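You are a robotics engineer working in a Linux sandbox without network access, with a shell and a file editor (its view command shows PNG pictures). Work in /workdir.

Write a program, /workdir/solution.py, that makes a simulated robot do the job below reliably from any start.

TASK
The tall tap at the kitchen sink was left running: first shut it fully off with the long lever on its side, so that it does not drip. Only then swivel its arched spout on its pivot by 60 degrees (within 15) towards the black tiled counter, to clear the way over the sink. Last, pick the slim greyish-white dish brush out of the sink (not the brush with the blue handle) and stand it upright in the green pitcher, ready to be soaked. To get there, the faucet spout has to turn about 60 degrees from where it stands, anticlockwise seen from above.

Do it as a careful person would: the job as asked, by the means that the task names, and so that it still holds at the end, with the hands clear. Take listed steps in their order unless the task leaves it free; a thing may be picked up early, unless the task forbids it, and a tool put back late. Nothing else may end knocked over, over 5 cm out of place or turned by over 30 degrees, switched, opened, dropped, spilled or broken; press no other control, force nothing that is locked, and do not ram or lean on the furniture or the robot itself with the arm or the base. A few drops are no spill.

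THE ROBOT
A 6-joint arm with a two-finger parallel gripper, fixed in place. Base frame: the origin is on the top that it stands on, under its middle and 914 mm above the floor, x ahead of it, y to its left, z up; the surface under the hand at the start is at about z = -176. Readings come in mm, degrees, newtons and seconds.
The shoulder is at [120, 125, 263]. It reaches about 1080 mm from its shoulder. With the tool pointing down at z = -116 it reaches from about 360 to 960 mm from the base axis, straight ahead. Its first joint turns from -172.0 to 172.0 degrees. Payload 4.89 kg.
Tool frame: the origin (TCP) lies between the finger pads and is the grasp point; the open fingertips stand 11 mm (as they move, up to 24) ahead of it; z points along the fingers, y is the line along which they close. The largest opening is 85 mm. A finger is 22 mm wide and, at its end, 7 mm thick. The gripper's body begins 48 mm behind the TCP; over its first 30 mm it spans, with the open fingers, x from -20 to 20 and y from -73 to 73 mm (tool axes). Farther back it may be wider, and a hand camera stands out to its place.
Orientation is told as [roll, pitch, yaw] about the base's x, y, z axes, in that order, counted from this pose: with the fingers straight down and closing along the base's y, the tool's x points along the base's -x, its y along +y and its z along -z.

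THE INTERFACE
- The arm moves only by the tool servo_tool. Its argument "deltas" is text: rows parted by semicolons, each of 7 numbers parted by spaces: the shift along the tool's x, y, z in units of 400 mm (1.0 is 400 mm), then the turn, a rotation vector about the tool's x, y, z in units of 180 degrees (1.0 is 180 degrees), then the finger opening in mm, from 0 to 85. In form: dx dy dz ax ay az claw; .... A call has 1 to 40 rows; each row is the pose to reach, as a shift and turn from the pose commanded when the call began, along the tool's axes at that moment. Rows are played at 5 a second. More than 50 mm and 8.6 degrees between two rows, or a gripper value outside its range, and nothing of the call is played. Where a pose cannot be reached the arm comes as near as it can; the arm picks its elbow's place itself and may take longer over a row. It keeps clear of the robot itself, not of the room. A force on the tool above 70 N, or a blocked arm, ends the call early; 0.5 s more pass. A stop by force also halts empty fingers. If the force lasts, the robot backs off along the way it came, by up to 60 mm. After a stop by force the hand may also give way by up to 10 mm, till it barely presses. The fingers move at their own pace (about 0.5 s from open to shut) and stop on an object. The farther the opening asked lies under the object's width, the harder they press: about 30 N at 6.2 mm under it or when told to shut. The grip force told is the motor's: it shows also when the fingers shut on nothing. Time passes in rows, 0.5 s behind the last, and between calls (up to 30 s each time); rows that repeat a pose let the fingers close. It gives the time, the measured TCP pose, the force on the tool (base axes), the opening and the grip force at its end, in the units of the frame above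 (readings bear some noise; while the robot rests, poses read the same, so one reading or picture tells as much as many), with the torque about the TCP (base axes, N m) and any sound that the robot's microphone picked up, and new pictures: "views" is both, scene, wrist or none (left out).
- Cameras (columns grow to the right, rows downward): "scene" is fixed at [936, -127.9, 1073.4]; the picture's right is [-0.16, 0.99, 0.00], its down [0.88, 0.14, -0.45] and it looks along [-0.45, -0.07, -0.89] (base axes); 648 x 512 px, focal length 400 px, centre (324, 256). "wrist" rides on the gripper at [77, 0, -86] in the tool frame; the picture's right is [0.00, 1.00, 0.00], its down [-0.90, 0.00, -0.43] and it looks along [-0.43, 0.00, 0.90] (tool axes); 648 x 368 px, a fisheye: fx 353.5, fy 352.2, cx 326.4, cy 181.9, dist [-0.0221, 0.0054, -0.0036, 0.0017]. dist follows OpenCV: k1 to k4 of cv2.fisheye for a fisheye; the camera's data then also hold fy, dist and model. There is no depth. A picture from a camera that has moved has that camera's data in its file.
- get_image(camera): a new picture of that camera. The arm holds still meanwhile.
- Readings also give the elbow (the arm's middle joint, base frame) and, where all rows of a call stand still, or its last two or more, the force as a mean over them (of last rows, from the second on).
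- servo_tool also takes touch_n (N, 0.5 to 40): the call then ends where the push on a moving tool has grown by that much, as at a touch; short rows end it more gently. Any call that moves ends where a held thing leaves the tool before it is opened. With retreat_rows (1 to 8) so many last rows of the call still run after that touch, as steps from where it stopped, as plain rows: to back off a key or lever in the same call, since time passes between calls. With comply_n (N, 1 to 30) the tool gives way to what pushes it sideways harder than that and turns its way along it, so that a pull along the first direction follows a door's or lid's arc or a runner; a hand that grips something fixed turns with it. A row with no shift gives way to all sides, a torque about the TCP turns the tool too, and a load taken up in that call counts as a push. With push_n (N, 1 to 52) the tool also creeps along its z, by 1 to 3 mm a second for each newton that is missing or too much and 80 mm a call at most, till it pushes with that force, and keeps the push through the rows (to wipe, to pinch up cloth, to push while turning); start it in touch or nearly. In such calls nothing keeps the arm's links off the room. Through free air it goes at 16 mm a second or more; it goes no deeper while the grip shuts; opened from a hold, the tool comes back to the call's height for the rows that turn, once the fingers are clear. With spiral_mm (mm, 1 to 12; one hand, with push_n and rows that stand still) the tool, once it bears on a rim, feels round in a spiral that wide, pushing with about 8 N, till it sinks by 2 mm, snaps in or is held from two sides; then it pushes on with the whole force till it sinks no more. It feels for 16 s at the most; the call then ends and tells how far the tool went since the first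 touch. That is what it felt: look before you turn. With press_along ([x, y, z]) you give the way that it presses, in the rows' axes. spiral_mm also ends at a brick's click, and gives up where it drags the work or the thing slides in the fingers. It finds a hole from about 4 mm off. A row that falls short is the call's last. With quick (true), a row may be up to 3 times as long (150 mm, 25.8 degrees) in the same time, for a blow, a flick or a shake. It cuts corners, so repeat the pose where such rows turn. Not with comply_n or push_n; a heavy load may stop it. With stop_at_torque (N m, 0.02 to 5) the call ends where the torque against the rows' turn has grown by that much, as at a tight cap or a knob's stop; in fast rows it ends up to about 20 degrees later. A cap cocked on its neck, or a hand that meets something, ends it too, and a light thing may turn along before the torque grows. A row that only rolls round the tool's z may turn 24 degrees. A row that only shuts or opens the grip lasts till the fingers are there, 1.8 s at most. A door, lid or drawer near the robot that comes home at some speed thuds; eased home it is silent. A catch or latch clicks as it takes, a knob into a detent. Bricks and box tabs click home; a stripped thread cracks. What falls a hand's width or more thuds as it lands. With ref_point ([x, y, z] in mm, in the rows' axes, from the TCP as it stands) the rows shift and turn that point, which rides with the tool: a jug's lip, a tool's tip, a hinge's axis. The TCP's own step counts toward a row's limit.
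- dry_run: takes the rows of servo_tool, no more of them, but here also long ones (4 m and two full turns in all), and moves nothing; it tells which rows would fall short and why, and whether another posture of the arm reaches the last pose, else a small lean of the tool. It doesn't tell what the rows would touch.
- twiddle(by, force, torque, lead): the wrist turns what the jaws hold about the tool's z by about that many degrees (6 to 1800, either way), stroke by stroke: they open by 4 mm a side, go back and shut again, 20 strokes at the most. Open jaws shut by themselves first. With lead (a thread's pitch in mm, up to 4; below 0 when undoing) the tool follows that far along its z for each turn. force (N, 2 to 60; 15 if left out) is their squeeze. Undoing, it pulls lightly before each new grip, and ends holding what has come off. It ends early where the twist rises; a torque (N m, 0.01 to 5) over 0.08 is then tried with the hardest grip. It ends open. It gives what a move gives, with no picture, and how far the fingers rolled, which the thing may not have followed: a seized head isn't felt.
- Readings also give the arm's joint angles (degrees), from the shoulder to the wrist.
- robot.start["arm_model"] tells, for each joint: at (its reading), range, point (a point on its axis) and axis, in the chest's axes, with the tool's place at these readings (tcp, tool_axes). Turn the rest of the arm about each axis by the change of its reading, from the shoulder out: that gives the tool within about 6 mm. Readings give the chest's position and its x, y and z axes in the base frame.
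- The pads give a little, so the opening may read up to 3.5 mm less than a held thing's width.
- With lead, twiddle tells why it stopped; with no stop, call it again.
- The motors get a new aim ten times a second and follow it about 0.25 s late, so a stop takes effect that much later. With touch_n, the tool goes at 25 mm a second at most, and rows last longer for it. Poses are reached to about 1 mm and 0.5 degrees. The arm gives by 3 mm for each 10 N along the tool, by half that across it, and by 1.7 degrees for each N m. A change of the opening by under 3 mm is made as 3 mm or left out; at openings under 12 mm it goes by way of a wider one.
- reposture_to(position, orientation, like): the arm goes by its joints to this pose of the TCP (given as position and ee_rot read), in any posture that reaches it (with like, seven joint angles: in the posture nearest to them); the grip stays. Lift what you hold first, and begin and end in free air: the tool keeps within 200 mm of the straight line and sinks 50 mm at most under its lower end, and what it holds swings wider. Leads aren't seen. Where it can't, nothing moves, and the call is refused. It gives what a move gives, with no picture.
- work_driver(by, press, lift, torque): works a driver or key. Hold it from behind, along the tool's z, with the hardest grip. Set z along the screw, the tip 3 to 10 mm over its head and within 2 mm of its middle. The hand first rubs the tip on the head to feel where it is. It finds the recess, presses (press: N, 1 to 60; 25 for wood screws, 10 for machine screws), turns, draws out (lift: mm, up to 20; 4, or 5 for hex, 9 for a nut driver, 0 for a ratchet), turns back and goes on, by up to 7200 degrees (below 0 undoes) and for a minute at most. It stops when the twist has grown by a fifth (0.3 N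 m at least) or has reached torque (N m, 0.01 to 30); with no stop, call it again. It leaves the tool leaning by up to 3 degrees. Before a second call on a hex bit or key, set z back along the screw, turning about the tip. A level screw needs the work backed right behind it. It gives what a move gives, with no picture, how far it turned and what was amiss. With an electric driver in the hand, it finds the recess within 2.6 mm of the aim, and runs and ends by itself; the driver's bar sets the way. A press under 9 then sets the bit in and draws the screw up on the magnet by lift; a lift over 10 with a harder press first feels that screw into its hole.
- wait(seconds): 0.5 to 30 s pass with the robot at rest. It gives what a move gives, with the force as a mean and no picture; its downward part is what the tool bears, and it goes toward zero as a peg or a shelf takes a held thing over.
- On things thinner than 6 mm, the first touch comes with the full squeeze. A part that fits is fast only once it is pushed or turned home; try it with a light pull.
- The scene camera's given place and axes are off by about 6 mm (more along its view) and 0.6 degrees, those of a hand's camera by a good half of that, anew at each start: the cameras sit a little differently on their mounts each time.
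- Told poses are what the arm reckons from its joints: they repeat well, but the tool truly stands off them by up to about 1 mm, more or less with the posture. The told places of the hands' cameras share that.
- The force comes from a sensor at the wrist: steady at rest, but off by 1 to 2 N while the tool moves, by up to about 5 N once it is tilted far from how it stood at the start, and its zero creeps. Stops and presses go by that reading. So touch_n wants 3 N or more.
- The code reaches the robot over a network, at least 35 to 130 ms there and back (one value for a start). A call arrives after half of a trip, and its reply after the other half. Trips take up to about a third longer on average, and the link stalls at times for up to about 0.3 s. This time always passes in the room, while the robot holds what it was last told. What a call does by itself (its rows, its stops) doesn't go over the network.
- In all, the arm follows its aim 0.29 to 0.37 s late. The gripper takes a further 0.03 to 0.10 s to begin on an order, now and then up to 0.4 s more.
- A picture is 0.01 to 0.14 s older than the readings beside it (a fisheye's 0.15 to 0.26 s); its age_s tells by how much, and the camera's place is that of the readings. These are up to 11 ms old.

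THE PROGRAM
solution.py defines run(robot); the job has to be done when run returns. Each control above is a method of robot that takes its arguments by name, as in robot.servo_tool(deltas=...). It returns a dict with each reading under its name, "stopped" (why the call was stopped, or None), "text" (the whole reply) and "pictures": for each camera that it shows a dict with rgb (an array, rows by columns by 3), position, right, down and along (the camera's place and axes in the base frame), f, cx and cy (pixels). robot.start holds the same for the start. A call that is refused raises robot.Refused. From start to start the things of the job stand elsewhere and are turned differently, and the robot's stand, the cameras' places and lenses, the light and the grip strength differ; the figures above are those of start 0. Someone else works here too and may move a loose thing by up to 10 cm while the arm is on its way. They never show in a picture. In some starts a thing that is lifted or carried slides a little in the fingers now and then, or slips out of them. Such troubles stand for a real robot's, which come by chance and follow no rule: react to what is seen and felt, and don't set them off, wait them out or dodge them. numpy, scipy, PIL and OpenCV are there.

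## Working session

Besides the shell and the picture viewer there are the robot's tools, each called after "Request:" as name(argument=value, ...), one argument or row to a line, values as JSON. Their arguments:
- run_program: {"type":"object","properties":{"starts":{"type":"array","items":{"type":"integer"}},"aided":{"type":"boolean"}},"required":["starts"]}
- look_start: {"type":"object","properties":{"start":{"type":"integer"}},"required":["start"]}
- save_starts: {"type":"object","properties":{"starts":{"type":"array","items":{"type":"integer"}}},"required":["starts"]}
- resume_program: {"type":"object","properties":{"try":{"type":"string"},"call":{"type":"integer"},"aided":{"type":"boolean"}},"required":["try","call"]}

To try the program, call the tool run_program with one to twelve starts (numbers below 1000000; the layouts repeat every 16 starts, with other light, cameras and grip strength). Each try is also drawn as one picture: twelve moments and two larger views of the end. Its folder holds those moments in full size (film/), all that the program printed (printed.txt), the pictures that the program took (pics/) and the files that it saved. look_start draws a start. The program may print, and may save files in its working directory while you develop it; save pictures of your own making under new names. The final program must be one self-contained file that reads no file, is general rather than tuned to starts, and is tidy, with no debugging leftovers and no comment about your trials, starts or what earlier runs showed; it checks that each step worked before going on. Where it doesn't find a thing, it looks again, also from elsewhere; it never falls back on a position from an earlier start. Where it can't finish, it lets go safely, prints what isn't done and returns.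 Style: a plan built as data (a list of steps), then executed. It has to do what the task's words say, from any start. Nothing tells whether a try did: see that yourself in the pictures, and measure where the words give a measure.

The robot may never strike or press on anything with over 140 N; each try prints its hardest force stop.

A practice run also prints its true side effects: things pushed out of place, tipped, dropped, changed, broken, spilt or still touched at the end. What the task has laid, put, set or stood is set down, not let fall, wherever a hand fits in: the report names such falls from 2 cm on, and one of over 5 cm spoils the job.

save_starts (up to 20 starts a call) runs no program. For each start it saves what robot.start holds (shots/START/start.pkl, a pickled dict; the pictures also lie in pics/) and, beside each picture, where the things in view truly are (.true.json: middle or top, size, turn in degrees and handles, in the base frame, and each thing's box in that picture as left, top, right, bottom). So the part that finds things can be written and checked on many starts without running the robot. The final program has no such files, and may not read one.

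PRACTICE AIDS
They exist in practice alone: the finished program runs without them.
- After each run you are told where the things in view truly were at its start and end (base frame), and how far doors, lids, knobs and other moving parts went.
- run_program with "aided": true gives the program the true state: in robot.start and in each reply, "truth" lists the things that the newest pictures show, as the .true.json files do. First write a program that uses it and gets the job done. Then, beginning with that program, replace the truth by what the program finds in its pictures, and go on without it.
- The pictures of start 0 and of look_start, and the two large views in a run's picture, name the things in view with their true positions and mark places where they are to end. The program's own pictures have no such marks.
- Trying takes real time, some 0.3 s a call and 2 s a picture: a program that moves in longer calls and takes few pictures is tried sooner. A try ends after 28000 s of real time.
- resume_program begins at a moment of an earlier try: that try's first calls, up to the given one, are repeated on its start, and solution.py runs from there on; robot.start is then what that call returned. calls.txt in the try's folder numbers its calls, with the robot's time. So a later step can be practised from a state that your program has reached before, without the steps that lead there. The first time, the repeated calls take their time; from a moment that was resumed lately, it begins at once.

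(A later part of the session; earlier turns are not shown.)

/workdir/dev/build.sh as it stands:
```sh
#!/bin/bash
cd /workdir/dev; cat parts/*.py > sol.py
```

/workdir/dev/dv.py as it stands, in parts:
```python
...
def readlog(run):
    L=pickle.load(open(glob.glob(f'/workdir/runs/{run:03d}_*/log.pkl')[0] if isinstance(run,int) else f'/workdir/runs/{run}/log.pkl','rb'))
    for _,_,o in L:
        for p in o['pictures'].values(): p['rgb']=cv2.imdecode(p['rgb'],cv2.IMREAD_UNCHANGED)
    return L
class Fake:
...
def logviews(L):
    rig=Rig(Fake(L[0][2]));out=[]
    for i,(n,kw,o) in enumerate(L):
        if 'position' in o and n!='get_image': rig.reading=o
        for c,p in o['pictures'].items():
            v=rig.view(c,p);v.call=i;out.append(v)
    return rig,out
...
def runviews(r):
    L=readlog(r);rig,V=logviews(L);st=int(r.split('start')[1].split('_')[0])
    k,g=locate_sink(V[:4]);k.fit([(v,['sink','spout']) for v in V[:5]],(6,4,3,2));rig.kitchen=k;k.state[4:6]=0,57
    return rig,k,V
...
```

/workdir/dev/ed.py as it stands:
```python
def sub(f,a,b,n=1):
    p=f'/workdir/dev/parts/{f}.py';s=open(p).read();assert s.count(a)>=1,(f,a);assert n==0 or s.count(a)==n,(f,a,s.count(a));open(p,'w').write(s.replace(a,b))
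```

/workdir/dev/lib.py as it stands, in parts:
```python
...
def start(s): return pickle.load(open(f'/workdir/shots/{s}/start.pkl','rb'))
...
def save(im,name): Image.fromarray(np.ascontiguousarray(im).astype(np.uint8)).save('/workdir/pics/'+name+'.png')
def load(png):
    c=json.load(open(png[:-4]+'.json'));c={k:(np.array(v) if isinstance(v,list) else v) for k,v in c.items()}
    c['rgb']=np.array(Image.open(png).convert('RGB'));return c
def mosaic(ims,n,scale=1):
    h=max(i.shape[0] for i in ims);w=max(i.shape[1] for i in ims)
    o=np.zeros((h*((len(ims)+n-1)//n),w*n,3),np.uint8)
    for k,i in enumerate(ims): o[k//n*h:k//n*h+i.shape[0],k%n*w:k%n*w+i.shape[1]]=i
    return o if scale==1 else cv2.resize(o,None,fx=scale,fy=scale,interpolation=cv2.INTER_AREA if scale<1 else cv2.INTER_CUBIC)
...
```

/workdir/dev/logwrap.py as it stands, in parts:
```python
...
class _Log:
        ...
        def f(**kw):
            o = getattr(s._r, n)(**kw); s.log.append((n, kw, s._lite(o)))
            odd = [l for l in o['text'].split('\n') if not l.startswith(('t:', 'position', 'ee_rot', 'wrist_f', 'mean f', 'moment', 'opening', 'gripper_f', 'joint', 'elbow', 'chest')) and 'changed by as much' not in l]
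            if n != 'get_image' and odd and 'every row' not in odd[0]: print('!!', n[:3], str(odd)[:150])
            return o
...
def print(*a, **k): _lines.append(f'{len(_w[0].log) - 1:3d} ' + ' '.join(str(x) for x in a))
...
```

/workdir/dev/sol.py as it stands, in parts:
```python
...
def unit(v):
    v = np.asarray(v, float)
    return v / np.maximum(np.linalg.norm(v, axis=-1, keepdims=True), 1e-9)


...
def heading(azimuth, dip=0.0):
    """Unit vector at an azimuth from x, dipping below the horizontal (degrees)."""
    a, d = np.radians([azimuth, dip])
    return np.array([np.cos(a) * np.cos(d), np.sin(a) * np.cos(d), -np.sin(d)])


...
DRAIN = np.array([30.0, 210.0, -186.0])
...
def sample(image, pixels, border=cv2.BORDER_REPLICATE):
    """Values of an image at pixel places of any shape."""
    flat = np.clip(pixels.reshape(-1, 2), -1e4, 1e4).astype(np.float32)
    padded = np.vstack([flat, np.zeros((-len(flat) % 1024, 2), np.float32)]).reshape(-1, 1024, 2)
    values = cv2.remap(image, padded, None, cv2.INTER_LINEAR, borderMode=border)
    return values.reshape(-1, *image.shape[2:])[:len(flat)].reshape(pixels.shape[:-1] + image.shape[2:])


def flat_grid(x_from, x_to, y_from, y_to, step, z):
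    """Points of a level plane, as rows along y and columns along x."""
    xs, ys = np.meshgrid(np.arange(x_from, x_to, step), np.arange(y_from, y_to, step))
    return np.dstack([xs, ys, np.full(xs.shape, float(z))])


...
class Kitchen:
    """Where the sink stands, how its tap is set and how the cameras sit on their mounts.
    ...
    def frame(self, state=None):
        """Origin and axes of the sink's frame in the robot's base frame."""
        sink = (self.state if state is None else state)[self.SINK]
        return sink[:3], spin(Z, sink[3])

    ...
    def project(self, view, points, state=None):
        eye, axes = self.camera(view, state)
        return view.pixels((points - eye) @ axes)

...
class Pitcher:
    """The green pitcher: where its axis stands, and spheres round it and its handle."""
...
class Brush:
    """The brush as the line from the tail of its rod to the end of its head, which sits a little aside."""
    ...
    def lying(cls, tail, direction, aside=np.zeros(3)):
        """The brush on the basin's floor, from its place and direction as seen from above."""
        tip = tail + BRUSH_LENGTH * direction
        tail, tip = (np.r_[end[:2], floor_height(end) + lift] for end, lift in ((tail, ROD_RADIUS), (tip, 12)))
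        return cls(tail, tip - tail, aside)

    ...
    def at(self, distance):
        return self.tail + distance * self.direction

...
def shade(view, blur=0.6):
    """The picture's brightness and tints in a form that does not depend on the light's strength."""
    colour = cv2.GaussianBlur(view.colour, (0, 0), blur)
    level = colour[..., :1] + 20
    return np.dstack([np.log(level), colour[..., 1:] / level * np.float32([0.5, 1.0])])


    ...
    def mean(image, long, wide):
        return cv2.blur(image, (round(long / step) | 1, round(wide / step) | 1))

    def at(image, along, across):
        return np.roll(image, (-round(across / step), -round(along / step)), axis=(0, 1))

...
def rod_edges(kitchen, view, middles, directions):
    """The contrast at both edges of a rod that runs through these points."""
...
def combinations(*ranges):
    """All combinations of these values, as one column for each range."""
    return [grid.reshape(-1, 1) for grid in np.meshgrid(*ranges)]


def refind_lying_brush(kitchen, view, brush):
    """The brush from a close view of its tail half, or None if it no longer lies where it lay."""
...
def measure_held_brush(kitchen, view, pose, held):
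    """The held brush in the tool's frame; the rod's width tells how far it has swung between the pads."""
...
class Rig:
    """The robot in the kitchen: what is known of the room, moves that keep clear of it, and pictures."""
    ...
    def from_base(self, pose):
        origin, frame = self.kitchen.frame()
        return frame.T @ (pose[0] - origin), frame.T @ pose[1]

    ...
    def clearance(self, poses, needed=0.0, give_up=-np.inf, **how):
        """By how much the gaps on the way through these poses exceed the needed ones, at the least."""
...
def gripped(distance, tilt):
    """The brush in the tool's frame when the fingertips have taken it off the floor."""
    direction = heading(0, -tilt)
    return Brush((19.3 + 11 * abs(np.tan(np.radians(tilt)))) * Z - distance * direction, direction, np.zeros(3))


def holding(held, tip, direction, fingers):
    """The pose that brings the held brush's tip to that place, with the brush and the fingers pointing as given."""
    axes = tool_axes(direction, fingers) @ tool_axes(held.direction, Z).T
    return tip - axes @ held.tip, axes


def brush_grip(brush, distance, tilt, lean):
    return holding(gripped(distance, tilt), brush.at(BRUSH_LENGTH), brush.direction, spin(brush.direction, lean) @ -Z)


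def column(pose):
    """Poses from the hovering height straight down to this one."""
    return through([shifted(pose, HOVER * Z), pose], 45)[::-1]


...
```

Request:
run_program(
  starts=[103,243,247,22,208,37,230,117,118,119],
)

```text
start 103: the program ran to its end; ended at 225 s after 124 calls; force stops 0; side effects: none; picture: runs/021_start103/film.png
truly, at the start (base frame, mm): faucet lever middle [517.0, -396.0, 82.0], turned to 45.0 degrees (shut 0.0, open 45.0); faucet spout middle [610.0, -276.0, 315.0], turned to 0.0 degrees (shut 0.0, open 60.0); dish brush middle [692.0, -190.0, -166.0], turned -90.0 degrees; stoneware pitcher middle [828.0, -71.0, -85.0], turned 5.0 degrees
truly, at the end (base frame, mm): faucet lever middle [517.0, -390.0, 84.0], turned to 0.0 degrees (shut 0.0, open 45.0); faucet spout middle [513.0, -330.0, 315.0], turned to 58.2 degrees (shut 0.0, open 60.0); dish brush middle [792.0, -71.0, -35.0], turned -15.0 degrees; stoneware pitcher middle [828.0, -71.0, -85.0], turned 5.0 degrees; soap dispenser pump middle [885.0, -400.0, 168.0], slid to -0.0 (shut 0.0, open 13.0); soap dispenser middle [875.0, -400.0, 78.0], turned 180.0 degrees
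truly, parts that move: faucet lever turns from 0 (shut) to 45 (open) degrees: 45 at the start, -0 to 45 on the way, 0 at the end; faucet spout turns from 0 (shut) to 60 (open) degrees: 0 at the start, 0 to 58.2 on the way, 58.2 at the end; drinking water lever turns from 0 (shut) to 60 (open) degrees: 0 at the start, 0 to 0 on the way, 0 at the end; soap dispenser pump slides from 0 (shut) to 13 (open) mm: -0 at the start, -0 to -0 on the way, -0 at the end; sink window right crank turns from 0 (shut) to 720 (open) degrees: 0 at the start, 0 to 0 on the way, 0 at the end; sink window right sash turns from 0 (shut) to 40 (open) degrees: 0 at the start, 0 to 0 on the way, 0 at the end; right tip-out tray turns from 0 (shut) to 40 (open) degrees: -0 at the start, -0 to -0 on the way, -0 at the end

start 243: the program ran to its end; ended at 142 s after 87 calls; force stops 0; side effects: none; picture: runs/021_start243/film.png
truly, at the start (base frame, mm): faucet lever middle [517.0, -396.0, 82.0], turned to 45.0 degrees (shut 0.0, open 45.0); faucet spout middle [610.0, -276.0, 315.0], turned to 0.0 degrees (shut 0.0, open 60.0); dish brush middle [692.0, -190.0, -166.0], turned -90.0 degrees; stoneware pitcher middle [849.0, -150.0, -85.0], turned 51.0 degrees; jade plant middle [301.0, -495.0, 492.0], turned -90.0 degrees; sink window right sash middle [292.0, -618.0, 718.0], turned to 0.0 degrees (shut 0.0, open 40.0); sink window right crank middle [110.0, -555.0, 355.0], turned to 0.0 degrees (shut 0.0, open 720.0); mint plant middle [681.0, -500.0, 412.0], turned -90.0 degrees
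truly, at the end (base frame, mm): faucet lever middle [517.0, -390.0, 84.0], turned to 0.0 degrees (shut 0.0, open 45.0); faucet spout middle [513.0, -330.0, 315.0], turned to 58.2 degrees (shut 0.0, open 60.0); dish brush middle [829.0, -164.0, -35.0], turned -30.0 degrees; stoneware pitcher middle [849.0, -150.0, -85.0], turned 51.0 degrees; soap dispenser pump middle [885.0, -400.0, 168.0], slid to -0.0 (shut 0.0, open 13.0); soap dispenser middle [875.0, -400.0, 78.0], turned 180.0 degrees; soap tray middle [830.0, -400.0, 14.0], turned -90.0 degrees; mint plant middle [681.0, -500.0, 412.0], turned -90.0 degrees; pothos cutting middle [941.0, -476.0, 426.0], turned -90.0 degrees
truly, parts that move: faucet lever turns from 0 (shut) to 45 (open) degrees: 45 at the start, -0 to 45 on the way, 0 at the end; faucet spout turns from 0 (shut) to 60 (open) degrees: 0 at the start, 0 to 58.2 on the way, 58.2 at the end; sink window right sash turns from 0 (shut) to 40 (open) degrees: 0 at the start, 0 to 0 on the way, 0 at the end; sink window right crank turns from 0 (shut) to 720 (open) degrees: 0 at the start, 0 to 0 on the way, 0 at the end; drinking water lever turns from 0 (shut) to 60 (open) degrees: 0 at the start, 0 to 0 on the way, 0 at the end; soap dispenser pump slides from 0 (shut) to 13 (open) mm: -0 at the start, -0 to -0 on the way, -0 at the end; sink window left crank turns from 0 (shut) to 720 (open) degrees: 0 at the start, 0 to 0 on the way, 0 at the end

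start 247: the program ran to its end; ended at 224 s after 131 calls; force stops 0; side effects: none; picture: runs/021_start247/film.png
truly, at the start (base frame, mm): faucet lever middle [517.0, -396.0, 82.0], turned to 45.0 degrees (shut 0.0, open 45.0); faucet spout middle [610.0, -276.0, 315.0], turned to 0.0 degrees (shut 0.0, open 60.0); dish brush middle [692.0, -190.0, -166.0], turned -90.0 degrees; stoneware pitcher middle [828.0, -71.0, -85.0], turned 5.0 degrees; jade plant middle [301.0, -495.0, 492.0], turned -90.0 degrees; sink window right crank middle [110.0, -555.0, 355.0], turned to 0.0 degrees (shut 0.0, open 720.0); sink window right sash middle [292.0, -618.0, 718.0], turned to 0.0 degrees (shut 0.0, open 40.0)
truly, at the end (base frame, mm): faucet lever middle [517.0, -390.0, 84.0], turned to 0.0 degrees (shut 0.0, open 45.0); faucet spout middle [514.0, -329.0, 315.0], turned to 57.7 degrees (shut 0.0, open 60.0); dish brush middle [835.0, -65.0, -39.0], turned -17.0 degrees; stoneware pitcher middle [828.0, -71.0, -85.0], turned 5.0 degrees; soap dispenser pump middle [885.0, -400.0, 168.0], slid to -0.0 (shut 0.0, open 13.0); soap dispenser middle [875.0, -400.0, 78.0], turned 180.0 degrees
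truly, parts that move: faucet lever turns from 0 (shut) to 45 (open) degrees: 45 at the start, -0 to 45 on the way, 0 at the end; faucet spout turns from 0 (shut) to 60 (open) degrees: 0 at the start, 0 to 57.7 on the way, 57.7 at the end; sink window right crank turns from 0 (shut) to 720 (open) degrees: 0 at the start, 0 to 0 on the way, 0 at the end; sink window right sash turns from 0 (shut) to 40 (open) degrees: 0 at the start, 0 to 0 on the way, 0 at the end; drinking water lever turns from 0 (shut) to 60 (open) degrees: 0 at the start, 0 to 0 on the way, 0 at the end; soap dispenser pump slides from 0 (shut) to 13 (open) mm: -0 at the start, -0 to -0 on the way, -0 at the end; left tip-out tray turns from 0 (shut) to 40 (open) degrees: -0 at the start, -0 to -0 on the way, -0 at the end

start 22: the program ran to its end; ended at 150 s after 98 calls; force stops 0; side effects: none; picture: runs/021_start22/film.png
truly, at the start (base frame, mm): faucet lever middle [85.0, -575.0, 82.0], turned to 45.0 degrees (shut 0.0, open 45.0); faucet spout middle [236.0, -556.0, 315.0], turned to 0.0 degrees (shut 0.0, open 60.0); dish brush middle [355.0, -553.0, -166.0], turned -135.0 degrees; stoneware pitcher middle [472.0, -716.0, -85.0], turned -10.0 degrees; jade plant middle [-137.0, -492.0, 492.0], turned -135.0 degrees; sink window right sash middle [-230.0, -572.0, 718.0], turned to 0.0 degrees (shut 0.0, open 40.0); mint plant middle [128.0, -765.0, 412.0], turned -135.0 degrees
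truly, at the end (base frame, mm): faucet lever middle [90.0, -570.0, 84.0], turned to 0.0 degrees (shut 0.0, open 45.0); faucet spout middle [129.0, -526.0, 315.0], turned to 58.6 degrees (shut 0.0, open 60.0); dish brush middle [450.0, -707.0, -35.0], turned -89.0 degrees; stoneware pitcher middle [472.0, -716.0, -85.0], turned -10.0 degrees; soap dispenser pump middle [343.0, -838.0, 168.0], slid to -0.0 (shut 0.0, open 13.0); soap dispenser middle [336.0, -831.0, 78.0], turned 135.0 degrees; soap tray middle [304.0, -799.0, 14.0], turned -135.0 degrees; mint plant middle [128.0, -765.0, 412.0], turned -135.0 degrees; pothos cutting middle [330.0, -931.0, 426.0], turned -135.0 degrees; sink stopper middle [428.0, -923.0, 19.0], turned -135.0 degrees; bottle brush middle [539.0, -1036.0, 123.0], turned -94.0 degrees
truly, parts that move: faucet lever turns from 0 (shut) to 45 (open) degrees: 45 at the start, -0 to 45 on the way, 0 at the end; faucet spout turns from 0 (shut) to 60 (open) degrees: 0 at the start, 0 to 58.6 on the way, 58.6 at the end; sink window right sash turns from 0 (shut) to 40 (open) degrees: 0 at the start, 0 to 0 on the way, 0 at the end; drinking water lever turns from 0 (shut) to 60 (open) degrees: 0 at the start, 0 to 0 on the way, 0 at the end; soap dispenser pump slides from 0 (shut) to 13 (open) mm: -0 at the start, -0 to -0 on the way, -0 at the end; sink window left crank turns from 0 (shut) to 720 (open) degrees: 0 at the start, 0 to 0 on the way, 0 at the end

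start 208: the program ran to its end; ended at 186 s after 113 calls; force stops 0; side effects: none; picture: runs/021_start208/film.png
truly, at the start (base frame, mm): faucet lever middle [517.0, -396.0, 82.0], turned to 45.0 degrees (shut 0.0, open 45.0); faucet spout middle [610.0, -276.0, 315.0], turned to 0.0 degrees (shut 0.0, open 60.0); dish brush middle [692.0, -190.0, -166.0], turned -90.0 degrees; stoneware pitcher middle [848.0, -89.0, -85.0], turned -159.0 degrees; jade plant middle [301.0, -495.0, 492.0], turned -90.0 degrees; sink window right crank middle [110.0, -555.0, 355.0], turned to 0.0 degrees (shut 0.0, open 720.0); sink window right sash middle [292.0, -618.0, 718.0], turned to 0.0 degrees (shut 0.0, open 40.0)
truly, at the end (base frame, mm): faucet lever middle [517.0, -390.0, 84.0], turned to 0.0 degrees (shut 0.0, open 45.0); faucet spout middle [514.0, -329.0, 315.0], turned to 57.7 degrees (shut 0.0, open 60.0); dish brush middle [865.0, -79.0, -35.0], turned -90.0 degrees; stoneware pitcher middle [848.0, -89.0, -85.0], turned -159.0 degrees; soap dispenser pump middle [885.0, -400.0, 168.0], slid to -0.0 (shut 0.0, open 13.0); soap dispenser middle [875.0, -400.0, 78.0], turned 180.0 degrees; soap tray middle [830.0, -400.0, 14.0], turned -90.0 degrees
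truly, parts that move: faucet lever turns from 0 (shut) to 45 (open) degrees: 45 at the start, -0 to 45 on the way, 0 at the end; faucet spout turns from 0 (shut) to 60 (open) degrees: 0 at the start, -0.5 to 57.7 on the way, 57.7 at the end; sink window right crank turns from 0 (shut) to 720 (open) degrees: 0 at the start, 0 to 0 on the way, 0 at the end; sink window right sash turns from 0 (shut) to 40 (open) degrees: 0 at the start, 0 to 0 on the way, 0 at the end; drinking water lever turns from 0 (shut) to 60 (open) degrees: 0 at the start, 0 to 0 on the way, 0 at the end; soap dispenser pump slides from 0 (shut) to 13 (open) mm: -0 at the start, -0 to -0 on the way, -0 at the end; left tip-out tray turns from 0 (shut) to 40 (open) degrees: -0 at the start, -0 to -0 on the way, -0 at the end

start 37: the program ran to its end; ended at 142 s after 85 calls; force stops 0; side effects: none; picture: runs/021_start37/film.png
truly, at the start (base frame, mm): faucet lever middle [85.0, -646.0, 82.0], turned to 45.0 degrees (shut 0.0, open 45.0); faucet spout middle [236.0, -626.0, 315.0], turned to 0.0 degrees (shut 0.0, open 60.0); dish brush middle [355.0, -624.0, -166.0], turned -135.0 degrees; stoneware pitcher middle [519.0, -777.0, -85.0], turned 171.0 degrees; jade plant middle [-137.0, -563.0, 492.0], turned -135.0 degrees; sink window right sash middle [-230.0, -643.0, 718.0], turned to 0.0 degrees (shut 0.0, open 40.0); mint plant middle [128.0, -835.0, 412.0], turned -135.0 degrees
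truly, at the end (base frame, mm): faucet lever middle [90.0, -641.0, 84.0], turned to 0.0 degrees (shut 0.0, open 45.0); faucet spout middle [128.0, -596.0, 315.0], turned to 58.8 degrees (shut 0.0, open 60.0); dish brush middle [540.0, -777.0, -35.0], turned -60.0 degrees; stoneware pitcher middle [519.0, -777.0, -85.0], turned 171.0 degrees; soap dispenser pump middle [343.0, -908.0, 168.0], slid to -0.0 (shut 0.0, open 13.0); soap dispenser middle [336.0, -901.0, 78.0], turned 135.0 degrees; soap tray middle [304.0, -870.0, 14.0], turned -135.0 degrees; pothos cutting middle [330.0, -1002.0, 426.0], turned -135.0 degrees; sink stopper middle [428.0, -993.0, 19.0], turned -135.0 degrees; mint plant middle [128.0, -835.0, 412.0], turned -135.0 degrees; bottle brush middle [540.0, -1107.0, 123.0], turned -94.0 degrees
truly, parts that move: faucet lever turns from 0 (shut) to 45 (open) degrees: 45 at the start, -0 to 45 on the way, 0 at the end; faucet spout turns from 0 (shut) to 60 (open) degrees: 0 at the start, 0 to 58.8 on the way, 58.8 at the end; sink window right sash turns from 0 (shut) to 40 (open) degrees: 0 at the start, 0 to 0 on the way, 0 at the end; drinking water lever turns from 0 (shut) to 60 (open) degrees: 0 at the start, 0 to 0 on the way, 0 at the end; soap dispenser pump slides from 0 (shut) to 13 (open) mm: -0 at the start, -0 to -0 on the way, -0 at the end; sink window left crank turns from 0 (shut) to 720 (open) degrees: 0 at the start, 0 to 0 on the way, 0 at the end

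start 230: the program ran to its end; ended at 144 s after 86 calls; force stops 0; side effects: none; picture: runs/021_start230/film.png
truly, at the start (base frame, mm): faucet lever middle [85.0, -575.0, 82.0], turned to 45.0 degrees (shut 0.0, open 45.0); faucet spout middle [236.0, -556.0, 315.0], turned to 0.0 degrees (shut 0.0, open 60.0); dish brush middle [355.0, -553.0, -166.0], turned -135.0 degrees; stoneware pitcher middle [472.0, -716.0, -85.0], turned -10.0 degrees; jade plant middle [-137.0, -492.0, 492.0], turned -135.0 degrees; mint plant middle [128.0, -765.0, 412.0], turned -135.0 degrees; sink window right sash middle [-230.0, -572.0, 718.0], turned to 0.0 degrees (shut 0.0, open 40.0)
truly, at the end (base frame, mm): faucet lever middle [90.0, -570.0, 84.0], turned to 0.0 degrees (shut 0.0, open 45.0); faucet spout middle [129.0, -526.0, 315.0], turned to 58.6 degrees (shut 0.0, open 60.0); dish brush middle [446.0, -701.0, -35.0], turned -74.0 degrees; stoneware pitcher middle [472.0, -716.0, -85.0], turned -10.0 degrees; soap dispenser pump middle [343.0, -838.0, 168.0], slid to -0.0 (shut 0.0, open 13.0); soap dispenser middle [336.0, -831.0, 78.0], turned 135.0 degrees; soap tray middle [304.0, -799.0, 14.0], turned -135.0 degrees; mint plant middle [128.0, -765.0, 412.0], turned -135.0 degrees; pothos cutting middle [330.0, -931.0, 426.0], turned -135.0 degrees; sink stopper middle [428.0, -923.0, 19.0], turned -135.0 degrees; bottle brush middle [540.0, -1036.0, 123.0], turned -94.0 degrees
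truly, parts that move: faucet lever turns from 0 (shut) to 45 (open) degrees: 45 at the start, -0 to 45 on the way, 0 at the end; faucet spout turns from 0 (shut) to 60 (open) degrees: 0 at the start, 0 to 58.6 on the way, 58.6 at the end; sink window right sash turns from 0 (shut) to 40 (open) degrees: 0 at the start, 0 to 0 on the way, 0 at the end; drinking water lever turns from 0 (shut) to 60 (open) degrees: 0 at the start, 0 to 0 on the way, 0 at the end; soap dispenser pump slides from 0 (shut) to 13 (open) mm: -0 at the start, -0 to -0 on the way, -0 at the end; sink window right crank turns from 0 (shut) to 720 (open) degrees: 0 at the start, 0 to 0 on the way, 0 at the end; sink window left crank turns from 0 (shut) to 720 (open) degrees: 0 at the start, 0 to 0 on the way, 0 at the end

start 117: the program ran to its end; ended at 146 s after 82 calls; force stops 0; side effects: none; picture: runs/021_start117/film.png
truly, at the start (base frame, mm): faucet lever middle [85.0, -646.0, 82.0], turned to 45.0 degrees (shut 0.0, open 45.0); faucet spout middle [236.0, -627.0, 315.0], turned to 0.0 degrees (shut 0.0, open 60.0); dish brush middle [355.0, -624.0, -166.0], turned -135.0 degrees; stoneware pitcher middle [518.0, -777.0, -85.0], turned 171.0 degrees
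truly, at the end (base frame, mm): faucet lever middle [90.0, -641.0, 84.0], turned to 0.0 degrees (shut 0.0, open 45.0); faucet spout middle [128.0, -596.0, 315.0], turned to 58.8 degrees (shut 0.0, open 60.0); dish brush middle [539.0, -779.0, -35.0], turned -60.0 degrees; stoneware pitcher middle [518.0, -777.0, -85.0], turned 171.0 degrees; soap dispenser pump middle [343.0, -909.0, 168.0], slid to -0.0 (shut 0.0, open 13.0); soap dispenser middle [336.0, -902.0, 78.0], turned 135.0 degrees; soap tray middle [304.0, -870.0, 14.0], turned -135.0 degrees; pothos cutting middle [330.0, -1002.0, 426.0], turned -135.0 degrees; sink stopper middle [428.0, -993.0, 19.0], turned -135.0 degrees; mint plant middle [128.0, -835.0, 412.0], turned -135.0 degrees; bottle brush middle [539.0, -1107.0, 123.0], turned -94.0 degrees
truly, parts that move: faucet lever turns from 0 (shut) to 45 (open) degrees: 45 at the start, -0 to 45 on the way, 0 at the end; faucet spout turns from 0 (shut) to 60 (open) degrees: 0 at the start, 0 to 58.8 on the way, 58.8 at the end; drinking water lever turns from 0 (shut) to 60 (open) degrees: 0 at the start, 0 to 0 on the way, 0 at the end; soap dispenser pump slides from 0 (shut) to 13 (open) mm: -0 at the start, -0 to -0 on the way, -0 at the end; sink window left crank turns from 0 (shut) to 720 (open) degrees: 0 at the start, 0 to 0 on the way, 0 at the end

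start 118: the program ran to its end; ended at 144 s after 84 calls; force stops 0; side effects: none; picture: runs/021_start118/film.png
truly, at the start (base frame, mm): faucet lever middle [85.0, -575.0, 82.0], turned to 45.0 degrees (shut 0.0, open 45.0); faucet spout middle [236.0, -556.0, 315.0], turned to 0.0 degrees (shut 0.0, open 60.0); dish brush middle [355.0, -553.0, -166.0], turned -135.0 degrees; stoneware pitcher middle [472.0, -716.0, -85.0], turned -10.0 degrees
truly, at the end (base frame, mm): faucet lever middle [90.0, -570.0, 84.0], turned to 0.0 degrees (shut 0.0, open 45.0); faucet spout middle [128.0, -526.0, 315.0], turned to 58.8 degrees (shut 0.0, open 60.0); dish brush middle [451.0, -712.0, -35.0], turned -74.0 degrees; stoneware pitcher middle [472.0, -716.0, -85.0], turned -10.0 degrees; soap dispenser pump middle [343.0, -838.0, 168.0], slid to -0.0 (shut 0.0, open 13.0); soap dispenser middle [336.0, -831.0, 78.0], turned 135.0 degrees; soap tray middle [304.0, -799.0, 14.0], turned -135.0 degrees; mint plant middle [128.0, -765.0, 412.0], turned -135.0 degrees; pothos cutting middle [330.0, -931.0, 426.0], turned -135.0 degrees; sink stopper middle [428.0, -923.0, 19.0], turned -135.0 degrees; bottle brush middle [539.0, -1036.0, 123.0], turned -94.0 degrees
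truly, parts that move: faucet lever turns from 0 (shut) to 45 (open) degrees: 45 at the start, -0 to 45 on the way, 0 at the end; faucet spout turns from 0 (shut) to 60 (open) degrees: 0 at the start, 0 to 58.8 on the way, 58.8 at the end; drinking water lever turns from 0 (shut) to 60 (open) degrees: 0 at the start, 0 to 0 on the way, 0 at the end; soap dispenser pump slides from 0 (shut) to 13 (open) mm: -0 at the start, -0 to -0 on the way, -0 at the end; left tip-out tray turns from 0 (shut) to 40 (open) degrees: -0 at the start, -0 to -0 on the way, -0 at the end; sink window left crank turns from 0 (shut) to 720 (open) degrees: 0 at the start, 0 to 0 on the way, 0 at the end

start 119: the program ran to its end; ended at 329 s after 186 calls; force stops 0; side effects: none; picture: runs/021_start119/film.png
truly, at the start (base frame, mm): faucet lever middle [517.0, -396.0, 82.0], turned to 45.0 degrees (shut 0.0, open 45.0); faucet spout middle [610.0, -276.0, 315.0], turned to 0.0 degrees (shut 0.0, open 60.0); dish brush middle [692.0, -190.0, -166.0], turned -90.0 degrees; stoneware pitcher middle [828.0, -71.0, -85.0], turned 5.0 degrees; jade plant middle [301.0, -495.0, 492.0], turned -90.0 degrees; sink window right sash middle [292.0, -618.0, 718.0], turned to 0.0 degrees (shut 0.0, open 40.0); sink window right crank middle [110.0, -555.0, 355.0], turned to 0.0 degrees (shut 0.0, open 720.0)
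truly, at the end (base frame, mm): faucet lever middle [517.0, -390.0, 84.0], turned to 0.0 degrees (shut 0.0, open 45.0); faucet spout middle [512.0, -332.0, 315.0], turned to 59.3 degrees (shut 0.0, open 60.0); dish brush middle [832.0, -84.0, -38.0], turned 165.0 degrees; stoneware pitcher middle [828.0, -71.0, -85.0], turned 5.0 degrees; soap dispenser pump middle [885.0, -400.0, 168.0], slid to -0.0 (shut 0.0, open 13.0); soap dispenser middle [875.0, -400.0, 78.0], turned 180.0 degrees
truly, parts that move: faucet lever turns from 0 (shut) to 45 (open) degrees: 45 at the start, -0 to 45 on the way, 0 at the end; faucet spout turns from 0 (shut) to 60 (open) degrees: 0 at the start, 0 to 59.3 on the way, 59.3 at the end; sink window right sash turns from 0 (shut) to 40 (open) degrees: 0 at the start, 0 to 0 on the way, 0 at the end; sink window right crank turns from 0 (shut) to 720 (open) degrees: 0 at the start, 0 to 0 on the way, 0 at the end; drinking water lever turns from 0 (shut) to 60 (open) degrees: 0 at the start, 0 to 0 on the way, 0 at the end; soap dispenser pump slides from 0 (shut) to 13 (open) mm: -0 at the start, -0 to -0 on the way, -0 at the end
```

```bash
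cd /workdir; sh dev/sm.sh 021
```

```text
== 021_start103 52 floor False True [ 0.2 -1. -4. ]|70 brush 0.38 [ 131.5 392.5 -170.7] [-99.9 -2.6 2.1] lead 0.07|74 brush 0.25 [-252.5 81.3 -172. ] [94.3 33.4 0.1] lead 0.01|78 brush 0.30 [ 23.4 290.9 -175.9] [-99.9 2.6 3.4] lead 0.03|82 brush 0.38 [ 33. 293. -175.8] [-99.9 0. 3.3] lead 0.10|86 brush 0.47 [ 24. 291.5 -175.9] [-99.9 0. 3.4] lead 0.25|90 lying 0.85 0.40 [-8.] [-0.5] -5.5|93 lying 0.87 0.49 [6.] [0.] -4.5|96 floor False True [ 0.2 -0.2 2.7]
== 021_start117 
== 021_start118 
== 021_start119 26 lever -2.0 0.26|44 brush 0.96 [ 95. 334.5 -173.7] [ -0. -99.9 3.2] lead 0.48|44 pitcher 0.57 [202. 319. 0.]|48 brush 0.96 [ 95. 334.5 -173.7] [ -0. -99.9 3.2] lead 0.47|75 brush 0.35 [ 31.5 291.5 -175.9] [-99.9 0. 3.4] lead 0.04|81 brush 0.41 [ 24. 293. -175.8] [-99.9 0. 3.4] lead 0.09|85 brush 0.40 [ 24. 293. -175.8] [-99.9 0. 3.4] lead 0.12|89 brush 0.42 [ 28.8 304.3 -175.2] [-99.9 -2.6 3.1] lead 0.16|93 lying 0.83 0.30 [-0.2] [2.] 10.0|96 lying 0.68 0.31 [-3.] [-3.2] -10.5|99 floor False True [ 0.6 -0.2 2.7]|105 held 0.72 [20.] [-0.2] [-0.5]|110 floor False True [ 0.6 -0.2 5.1]|121 brush 0.34 [ 28.5 312.5 -174.8] [-100. 0. 3.] lead 0.08|121 pitcher 0.59 [201. 314. 0.]|125 brush 0.43 [ 27.3 302.8 -175.3] [-99.9 -2.6 3.2] lead 0.17|129 lying 0.83 0.40 [-6.8] [2.2] 9.0|132 lying 0.75 0.56 [7.8] [-3.5] -16.5|135 floor False True [-0.8 0.3 3. ]|139 !! ser ['heard: thud', 'stopped in row 6: the held thing left the tool; ']|139 pick up the brush: the hand did not get where it was sent (stopped in row 6: the held thing left the tool; the commanded pose is now the|144 brush 0.36 [ 52.5 272. -176.9] [-99.9 0. 3.5] lead 0.05|144 pitcher 0.60 [201. 314. 0.]|148 brush 0.50 [ 45. 273.5 -176.8] [-99.9 0. 3.6] lead 0.24|152 lying 0.98 0.52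 [1.5] [0.5] -8.5|155 lying 0.92 0.47 [-0.2] [-0.8] -2.0|158 floor False True [-0.1 0. 4.5]|177 seated [-20. 3.5 6. ]|186 pitcher 0.54 [203. 315. 0.]
== 021_start208 1 !! dry ["would fall short: row 2, 3, 4, 5, 6 (row 2: the arm would meet the robot's body; short by 8.0 mm and 0.0 degrees; no clear postur|64 !! ser ['stopped in row 4: the held thing left the tool; ']|64 pick up the brush: the hand did not get where it was sent (stopped in row 4: the held thing left the tool; the commanded pose is now the |69 brush 0.76 [ 77.1 342. -173.3] [-10.4 -99.4 2.9] lead 0.16|73 brush 0.77 [ 75.5 340.7 -173.4] [-10.4 -99.4 2.9] lead 0.25|89 held 0.98 [7.] [-0.2] [-0.5]|99 held 0.99 [9.] [-0.5] [0.]|104 seated [-21.1 1.3 8. ]
== 021_start22 1 !! dry ["would fall short: row 2, 3, 4, 5, 6 (row 2: the arm would meet the robot's body; short by 15.0 mm and 0.0 degrees; no clear postu|2 !! dry ["would fall short: row 3, 4, 5, 6, 7 (row 3: the arm would meet the robot's body; short by 14.0 mm and 0.0 degrees; no clear postu|3 !! dry ["would fall short: row 5, 6, 7 (row 5: the arm would meet the robot's body; short by 14.0 mm and 0.0 degrees; another posture of t|10 !! dry ["would fall short: row 3, 4, 5, 6, 7, 8, 9, 10, 11, 12, 13 (row 3: the arm would meet the robot's body; short by 14.0 mm and 0.0 |11 !! dry ["would fall short: row 3, 4, 5, 6, 7, 8, 9, 10, 11, 12, 13, 14, 15, 16, 17, 18, 19 (row 3: the arm would meet the robot's body; s|12 !! dry ["would fall short: row 3, 4, 5, 6, 7, 8, 9, 10, 11, 12, 13, 14, 15, 16 (row 3: the arm would meet the robot's body; short by 14.0|13 !! dry ["would fall short: row 3, 4, 5 (row 3: the arm would meet the robot's body; short by 14.0 mm and 0.0 degrees; another posture of |14 !! dry ["would fall short: row 3, 4, 5, 6, 7, 8, 9, 10, 11, 12, 13, 14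, 15, 16, 17, 18, 19, 20, 21 (row 3: the arm would meet the robot's|15 !! dry ["would fall short: row 3, 4, 5 (row 3: the arm would meet the robot's body; short by 14.0 mm and 0.0 degrees; another posture of |25 fit 0.67 [ 154.6 -636. -0.1 -45.3 45.3 -0.1 3. -1.2 -0.7 -0. -0.1 -0.1 0.3 -0.2 -3.9 -0.1 0. 0.1]
== 021_start230 
== 021_start243 
== 021_start247 44 pitcher 0.48 [198. 317. 0.]|54 floor False True [-0.9 0.9 -3.4]|66 floor False True [1.9 0.5 3.1]|75 brush 0.39 [-160.5 394.7 -170.6] [99.9 -2.6 2.1] lead 0.02|75 pitcher 0.53 [195. 314. 0.]|81 brush 0.34 [ 27. 299.9 -175.4] [-99.8 5.2 3.2] lead 0.04|85 brush 0.25 [ 19.6 172.9 -177.7] [-94.2 -33.3 4.3] lead 0.03|89 brush 0.27 [ 31.4 298.2 -175.5] [-99.8 5.2 3.2] lead 0.06|93 brush 0.35 [ 28.4 298.3 -175.5] [-99.8 5.2 3.3] lead 0.16|97 lying 0.83 0.35 [2.8] [0.8] -2.5|100 lying 0.83 0.44 [6.2] [0.5] -1.0|131 pitcher 0.45 [197. 317. 0.]
== 021_start37 
```

```bash
cd /workdir/dev; cat > t14.py <<'E'
from dv import *
ims=[]
for r,cs in (('021_start103',(90,93)),('021_start119',(93,96,129,132)),('021_start247',(97,100))):
    L=readlog(r);rig,V=logviews(L)
    for v in V:
        if v.call in cs:
            im=cv2.resize(v.rgb[:300,246:406].astype(np.uint8),None,fx=2,fy=2,interpolation=cv2.INTER_CUBIC);cv2.putText(im,r[9:]+':'+str(v.call),(5,20),0,.7,(255,255,0),2);ims.append(im)
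lib.save(lib.mosaic(ims,4),'m')
E
python t14.py
```

```text
(no output)
```

View /workdir/pics/m.png

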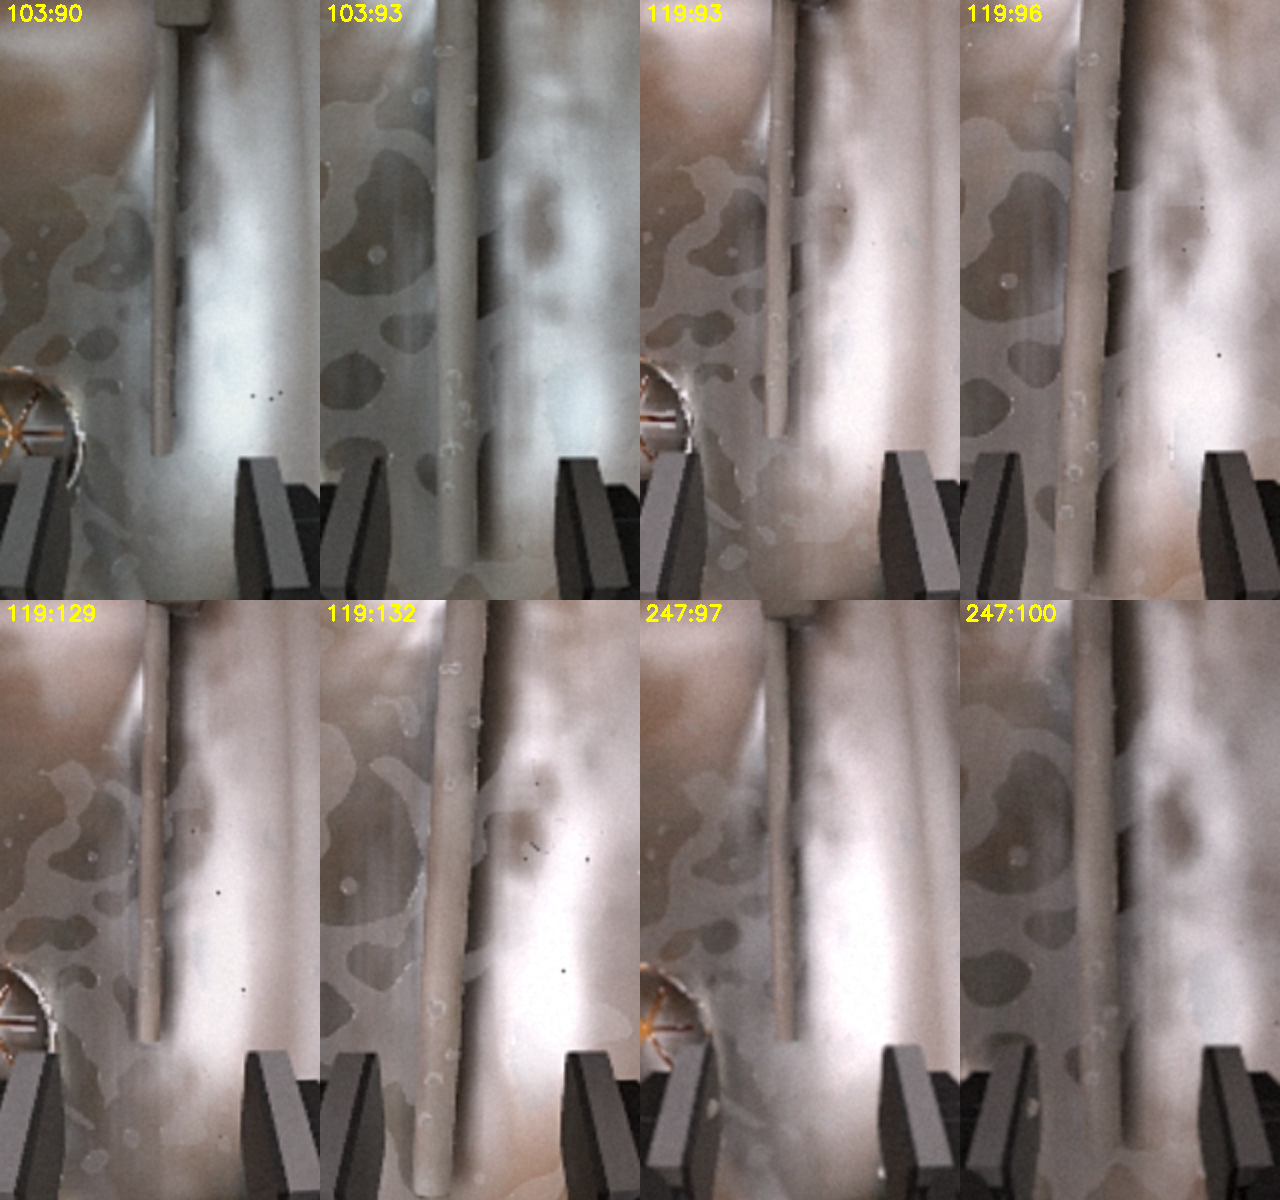

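```bash
cd /workdir/dev; cat > close2.py <<'E'
from dv import *
sol.note=lambda *a:None
LAB={('021_start103',90):((167,40),(161,440)),('021_start103',93):((138,20),(138,550)),('021_start119',93):((143,20),(136,420)),('021_start119',96):((139,20),(114,570)),
('021_start119',129):((157,20),(148,420)),('021_start119',132):((147,10),(113,580)),('021_start247',97):((137,30),(147,430)),('021_start247',100):((132,10),(141,540))}
out=[]
for r in ('021_start103','021_start119','021_start247'):
    rig,k,V=runviews(r)
    for v in V:
        if (r,v.call) in LAB:
            g=flat_grid(-300,100,230,360,.5,0);g[...,2]=np.interp(g[...,0],[-245,24],[-166.8,-175.8]);px=k.project(v,g).reshape(-1,2);P=[]
            for x,y in LAB[r,v.call]: P.append(g.reshape(-1,3)[np.argmin(np.linalg.norm(px-[246+(x+.5)/2-.5,y/2],axis=1))])
            d=unit((P[0]-P[1])*[1,1,0]);b=Brush.lying(P[1]-8*d,d);print(b.tail,b.direction*100);out.append((r,k,v,b,0))
for r,k,v,b,h in pickle.load(open('close.pkl','rb')):
    v.rgb=v.rgb.astype(np.float32);b2=refind_lying_brush(k,v,b);out.append((r,k,v,b2,h))
pickle.dump(out,open('close2.pkl','wb'))
E
python close2.py; cat > t15.py <<'E'
from dv import *
C=pickle.load(open('close2.pkl','rb'));np.set_printoptions(precision=1)
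offsets, turns = combinations(np.arange(-10, 10.1, 0.5), np.radians(np.arange(-4, 4.1, 0.5)))
F=[]
for r,k,v,b,h in C:
    across = unit(np.cross(Z, b.direction));st=np.arange(-50, 91, 4)
    points, directions = b.at(70) + offsets * across, unit(b.direction + turns * across)
    M=points[:, None] + st[:, None] * directions[:, None]
    e=rod_edges(k,v,M,directions[:,None]);im=shade(v);px=k.project(v,M);c=sample(im,px)
    ok=(px[...,1]>2).all(0);F.append((e[:,ok],c[:,ok],st[ok]))
def test(name,f):
    E=np.array([(lambda i:abs(offsets[i,0])+abs(turns[i,0])*50)(np.argmax(f(*x))) for x in F]);print(name.ljust(22),E[:8],'old>2:',np.where(E[8:]>2)[0],E[8:].max().round(1))
base=lambda e:np.mean(e/(e.max(axis=0)+.05),axis=(1,2))
test('base',lambda e,c,s:base(e[:,s<=50]))
test('long',lambda e,c,s:base(e))
def var(c):return np.mean(np.tanh(np.linalg.norm(c[:,3:]-c[:,:-3],axis=2)/.1),axis=1)
for w in (.3,.6,1):
    test('var %g'%w,lambda e,c,s:base(e)-w*var(c))
    test('sqrt var %g'%w,lambda e,c,s:np.mean(np.sqrt(np.prod(np.tanh(e/.1),axis=2)),axis=1)-w*var(c))
    test('tanh var %g'%w,lambda e,c,s:np.mean(np.tanh(e/.1),axis=(1,2))-w*var(c))
E
python t15.py
```

```text
[  32.5  292.9 -175.8] [-99.9   1.5   3.3]
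[  37.   293.4 -175.8] [-99.9   1.2   3.3]
[  32.5  294.6 -175.7] [-99.9  -1.5   3.3]
[  37.   294.6 -175.7] [-99.9  -1.5   3.2]
[  30.   299.  -175.5] [-99.9  -0.2   3.2]
[  39.   300.  -175.4] [-100.    -0.3    3.1]
[  35.   292.3 -175.8] [-99.9   2.9   3.3]
[  38.5  291.3 -175.9] [-99.9   3.    3.3]
base                   [ 9.7  0.4  1.4  0.  11.3  0.5  6.4  0. ] old>2: [] 1.4
long                   [ 9.7  0.   0.9  0.4 11.7  0.   8.7  0. ] old>2: [] 0.9
var 0.3                [0.  0.  0.9 0.4 0.5 0.  6.1 0. ] old>2: [] 0.9
sqrt var 0.3           [0.  0.  0.5 0.  6.  0.5 8.2 0. ] old>2: [] 0.9
tanh var 0.3           [0.4 0.  0.5 0.  2.9 0.5 1.4 0.4] old>2: [] 0.9
var 0.6                [0.4 0.  0.9 0.4 0.5 0.  1.8 0. ] old>2: [] 0.9
sqrt var 0.6           [0.4 0.  0.5 0.  2.9 0.5 1.4 0.4] old>2: [48] 4.2
tanh var 0.6           [0.4 0.  0.9 0.  2.9 0.5 1.4 0.9] old>2: [] 0.9
var 1                  [0.4 0.  0.9 0.4 0.5 0.5 1.8 0. ] old>2: [] 0.9
sqrt var 1             [0.4 0.  0.5 0.  2.9 0.5 1.8 0.9] old>2: [48] 4.2
tanh var 1             [0.4 0.  0.9 0.  4.2 0.5 3.  0.9] old>2: [] 1.4
```

```bash
cd /workdir/dev; cp sol.py sol_old.py; cat > e3.py <<'E'
from ed import sub
sub('35_things','''    Each line is given by a point and a direction; the stations are distances from that point.
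    """
    edges = rod_edges(kitchen, view, points[:, None] + stations[:, None] * directions[:, None], directions[:, None])
    best = np.argmax(np.mean(edges / (edges.max(axis=0) + 0.05), axis=(1, 2)))
''','''    Each line is given by a point and a direction; the stations are distances from that point.
    Unlike its mirror image in the steel, the rod keeps its colour along its length.
    """
    middles = points[:, None] + stations[:, None] * directions[:, None]
    edges = rod_edges(kitchen, view, middles, directions[:, None])
    colours = sample(shade(view), kitchen.project(view, middles))
    patchy = np.tanh(np.linalg.norm(colours[:, 3:] - colours[:, :-3], axis=2) / 0.1).mean(axis=1)
    best = np.argmax(np.mean(edges / (edges.max(axis=0) + 0.05), axis=(1, 2)) - 0.8 * patchy)
''')
sub('35_things','np.arange(-8, 8.1, 0.25), np.radians(np.arange(-4, 4.1, 0.25))','np.arange(-12, 12.1, 0.5), np.radians(np.arange(-4, 4.1, 0.5))')
sub('35_things','np.arange(-50, 51, 4))','np.arange(-50, 71, 4))')
sub('35_things','if clarity > 0.85 else None','if clarity > 0.6 else None')
E
python e3.py; sh build.sh; cat > t16.py <<'E'
from dv import *
import sol_old,os
from multiprocessing import Pool
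cv2.setNumThreads(1)
def one(r):
    notes=open(f'../runs/{r}/notes.txt').read().split('\n')
    calls=[int(l.split()[0]) for l in notes if l.split()[1:2]==['held']]
    sol.note=lambda *a:None
    rig,k,V=runviews(r);o=[]
    for v in V:
        if v.call in calls:
            row=[]
            for m in (sol_old,sol):
                out=[];m.note=lambda *a:out.append(a);m.measure_held_brush(k,v,rig.from_base(v.tool),gripped(45,15));row+=[float(out[0][0].split()[1]),out[0][1][0]]
            o.append('%.2f %.0f>%.0f'%(row[2],row[1],row[3]))
    return r[9:]+': '+', '.join(o)
runs=[os.path.basename(p) for p in sorted(glob.glob('../runs/021_*')+glob.glob('../runs/018_start1[01]*')+glob.glob('../runs/018_start2[45]*'))]
with Pool(2) as p: print(' | '.join(p.map(one,runs)))
E
python t16.py; cat > t17.py <<'E'
from dv import *
sol.note=lambda *a:None
for s,pc in ((0,(197,315)),(0,(200,230)),(5,(197,315)),(6,(230,150))):
    fr=lib.frame(s);rig=Rig(Fake(lib.start(s)));rig.kitchen=Kitchen(fr[0],fr[1],np.degrees(fr[2]));rig.kitchen.state[4:6]=0,58;rig.pitcher=Pitcher(pc,range(0,360,30));rig.opening=12
    for az in (-90,-105,-120):
        row=[]
        for x in (90,60,30,0,-40,-80):
            b=Brush.lying(np.array([x,335,0.]),heading(az));c=[rig.clearance(column(brush_grip(b,45,15,0)),opening=32,loaded=False)]
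            for g in ((180,0),(45,180),(205,15)):
                rig.held=gripped(*g);c.append(rig.clearance(column(holding(rig.held,b.tip,b.direction,-Z))))
            rig.held=None;row.append('/'.join('%.0f'%max(v,-9) for v in c)+('*' if np.linalg.norm(b.at(244)-DRAIN)<80 else ''))
        print(s,pc,az,row)
E
python t17.py
```

```text
103:  | 105: 0.98 18>21, 1.00 15>19 | 110: 0.99 15>15, 0.98 24>24 | 111: 1.00 17>17, 0.99 17>17 | 112: 0.99 16>16, 1.00 15>15 | 113: 1.00 19>19, 1.00 15>15 | 243:  | 245: 0.99 16>16, 0.99 18>21 | 247:  | 252: 0.97 19>19, 1.00 15>15 | 103: 0.93 17>18, 1.00 21>17 | 117: 0.99 16>16, 1.00 14>14 | 118: 0.99 17>16, 1.00 16>16 | 119: 0.68 20>20, 0.99 19>16, 1.00 17>21 | 208: 0.98 7>7, 0.99 10>10 | 22: 1.00 17>17, 1.00 17>17 | 230: 0.99 18>17, 1.00 15>15 | 243: 0.99 20>22, 1.00 22>22 | 247: 0.95 14>15, 1.00 15>14 | 37: 0.99 17>18, 1.00 14>15
0 (197, 315) -90 ['-9/-9/-9/-8', '-9/-9/-7/-9', '-6/-9/3/-9', '14/-9/4/-9', '14/-9/-4/-9', '14/-9/4/-9']
0 (197, 315) -105 ['-9/-9/-9/-9', '-9/-9/-4/-9', '-1/-9/6/-9', '16/-9/6/-9', '16/-9/-3/-9', '16/-9/6/-9']
0 (197, 315) -120 ['-9/-9/-9/-9', '-7/-9/-2/-9', '14/-9/11/-9', '20/-9/3/-9', '20/-9/0/-9', '20/-9/11/-9']
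0 (200, 230) -90 ['-9/-9/-9/-9', '5/-9/-9/-9', '14/-9/4/-9', '14/-9/4/-9', '14/-9/-4/-9', '14/-9/4/-9']
0 (200, 230) -105 ['-7/-9/-9/-9', '-1/-9/-5/-9', '16/-9/6/-9', '16/-9/6/-9', '16/-9/-3/-9', '16/-9/6/-9']
0 (200, 230) -120 ['-9/-9/-9/-9', '-0/-9/7/-9', '20/-9/11/-9', '20/-9/3/-9', '20/-9/0/-9', '20/-9/11/-9']
5 (197, 315) -90 ['-9/-9/-9/-8', '-9/-9/-7/-9', '-6/-9/3/-9', '14/-9/4/-9', '14/-9/4/-9', '14/-9/4/-9']
5 (197, 315) -105 ['-9/-9/-9/-9', '-9/-9/-4/-9', '-1/-9/6/-9', '16/-9/6/-9', '16/-9/6/-9', '16/-9/6/-9']
5 (197, 315) -120 ['-9/-9/-9/-9', '-7/-9/-2/-9', '14/-9/11/-9', '20/-9/9/-9', '20/-9/10/-9', '20/2/11/-9']
6 (230, 150) -90 ['14/-9/4/-9', '14/-9/4/-9', '14/-9/4/-9', '14/-9/4/-9', '14/-9/-2/-9', '14/-9/4/-9']
6 (230, 150) -105 ['16/-9/6/-9', '16/-9/6/-9', '16/-9/6/-9', '16/-9/6/-9', '16/-9/-1/-9', '16/-9/6/-9']
6 (230, 150) -120 ['20/-9/11/-9', '20/-9/11/-9', '20/-9/11/-9', '20/-9/4/-9', '20/-9/3/-9', '20/-9/10/-9']
```

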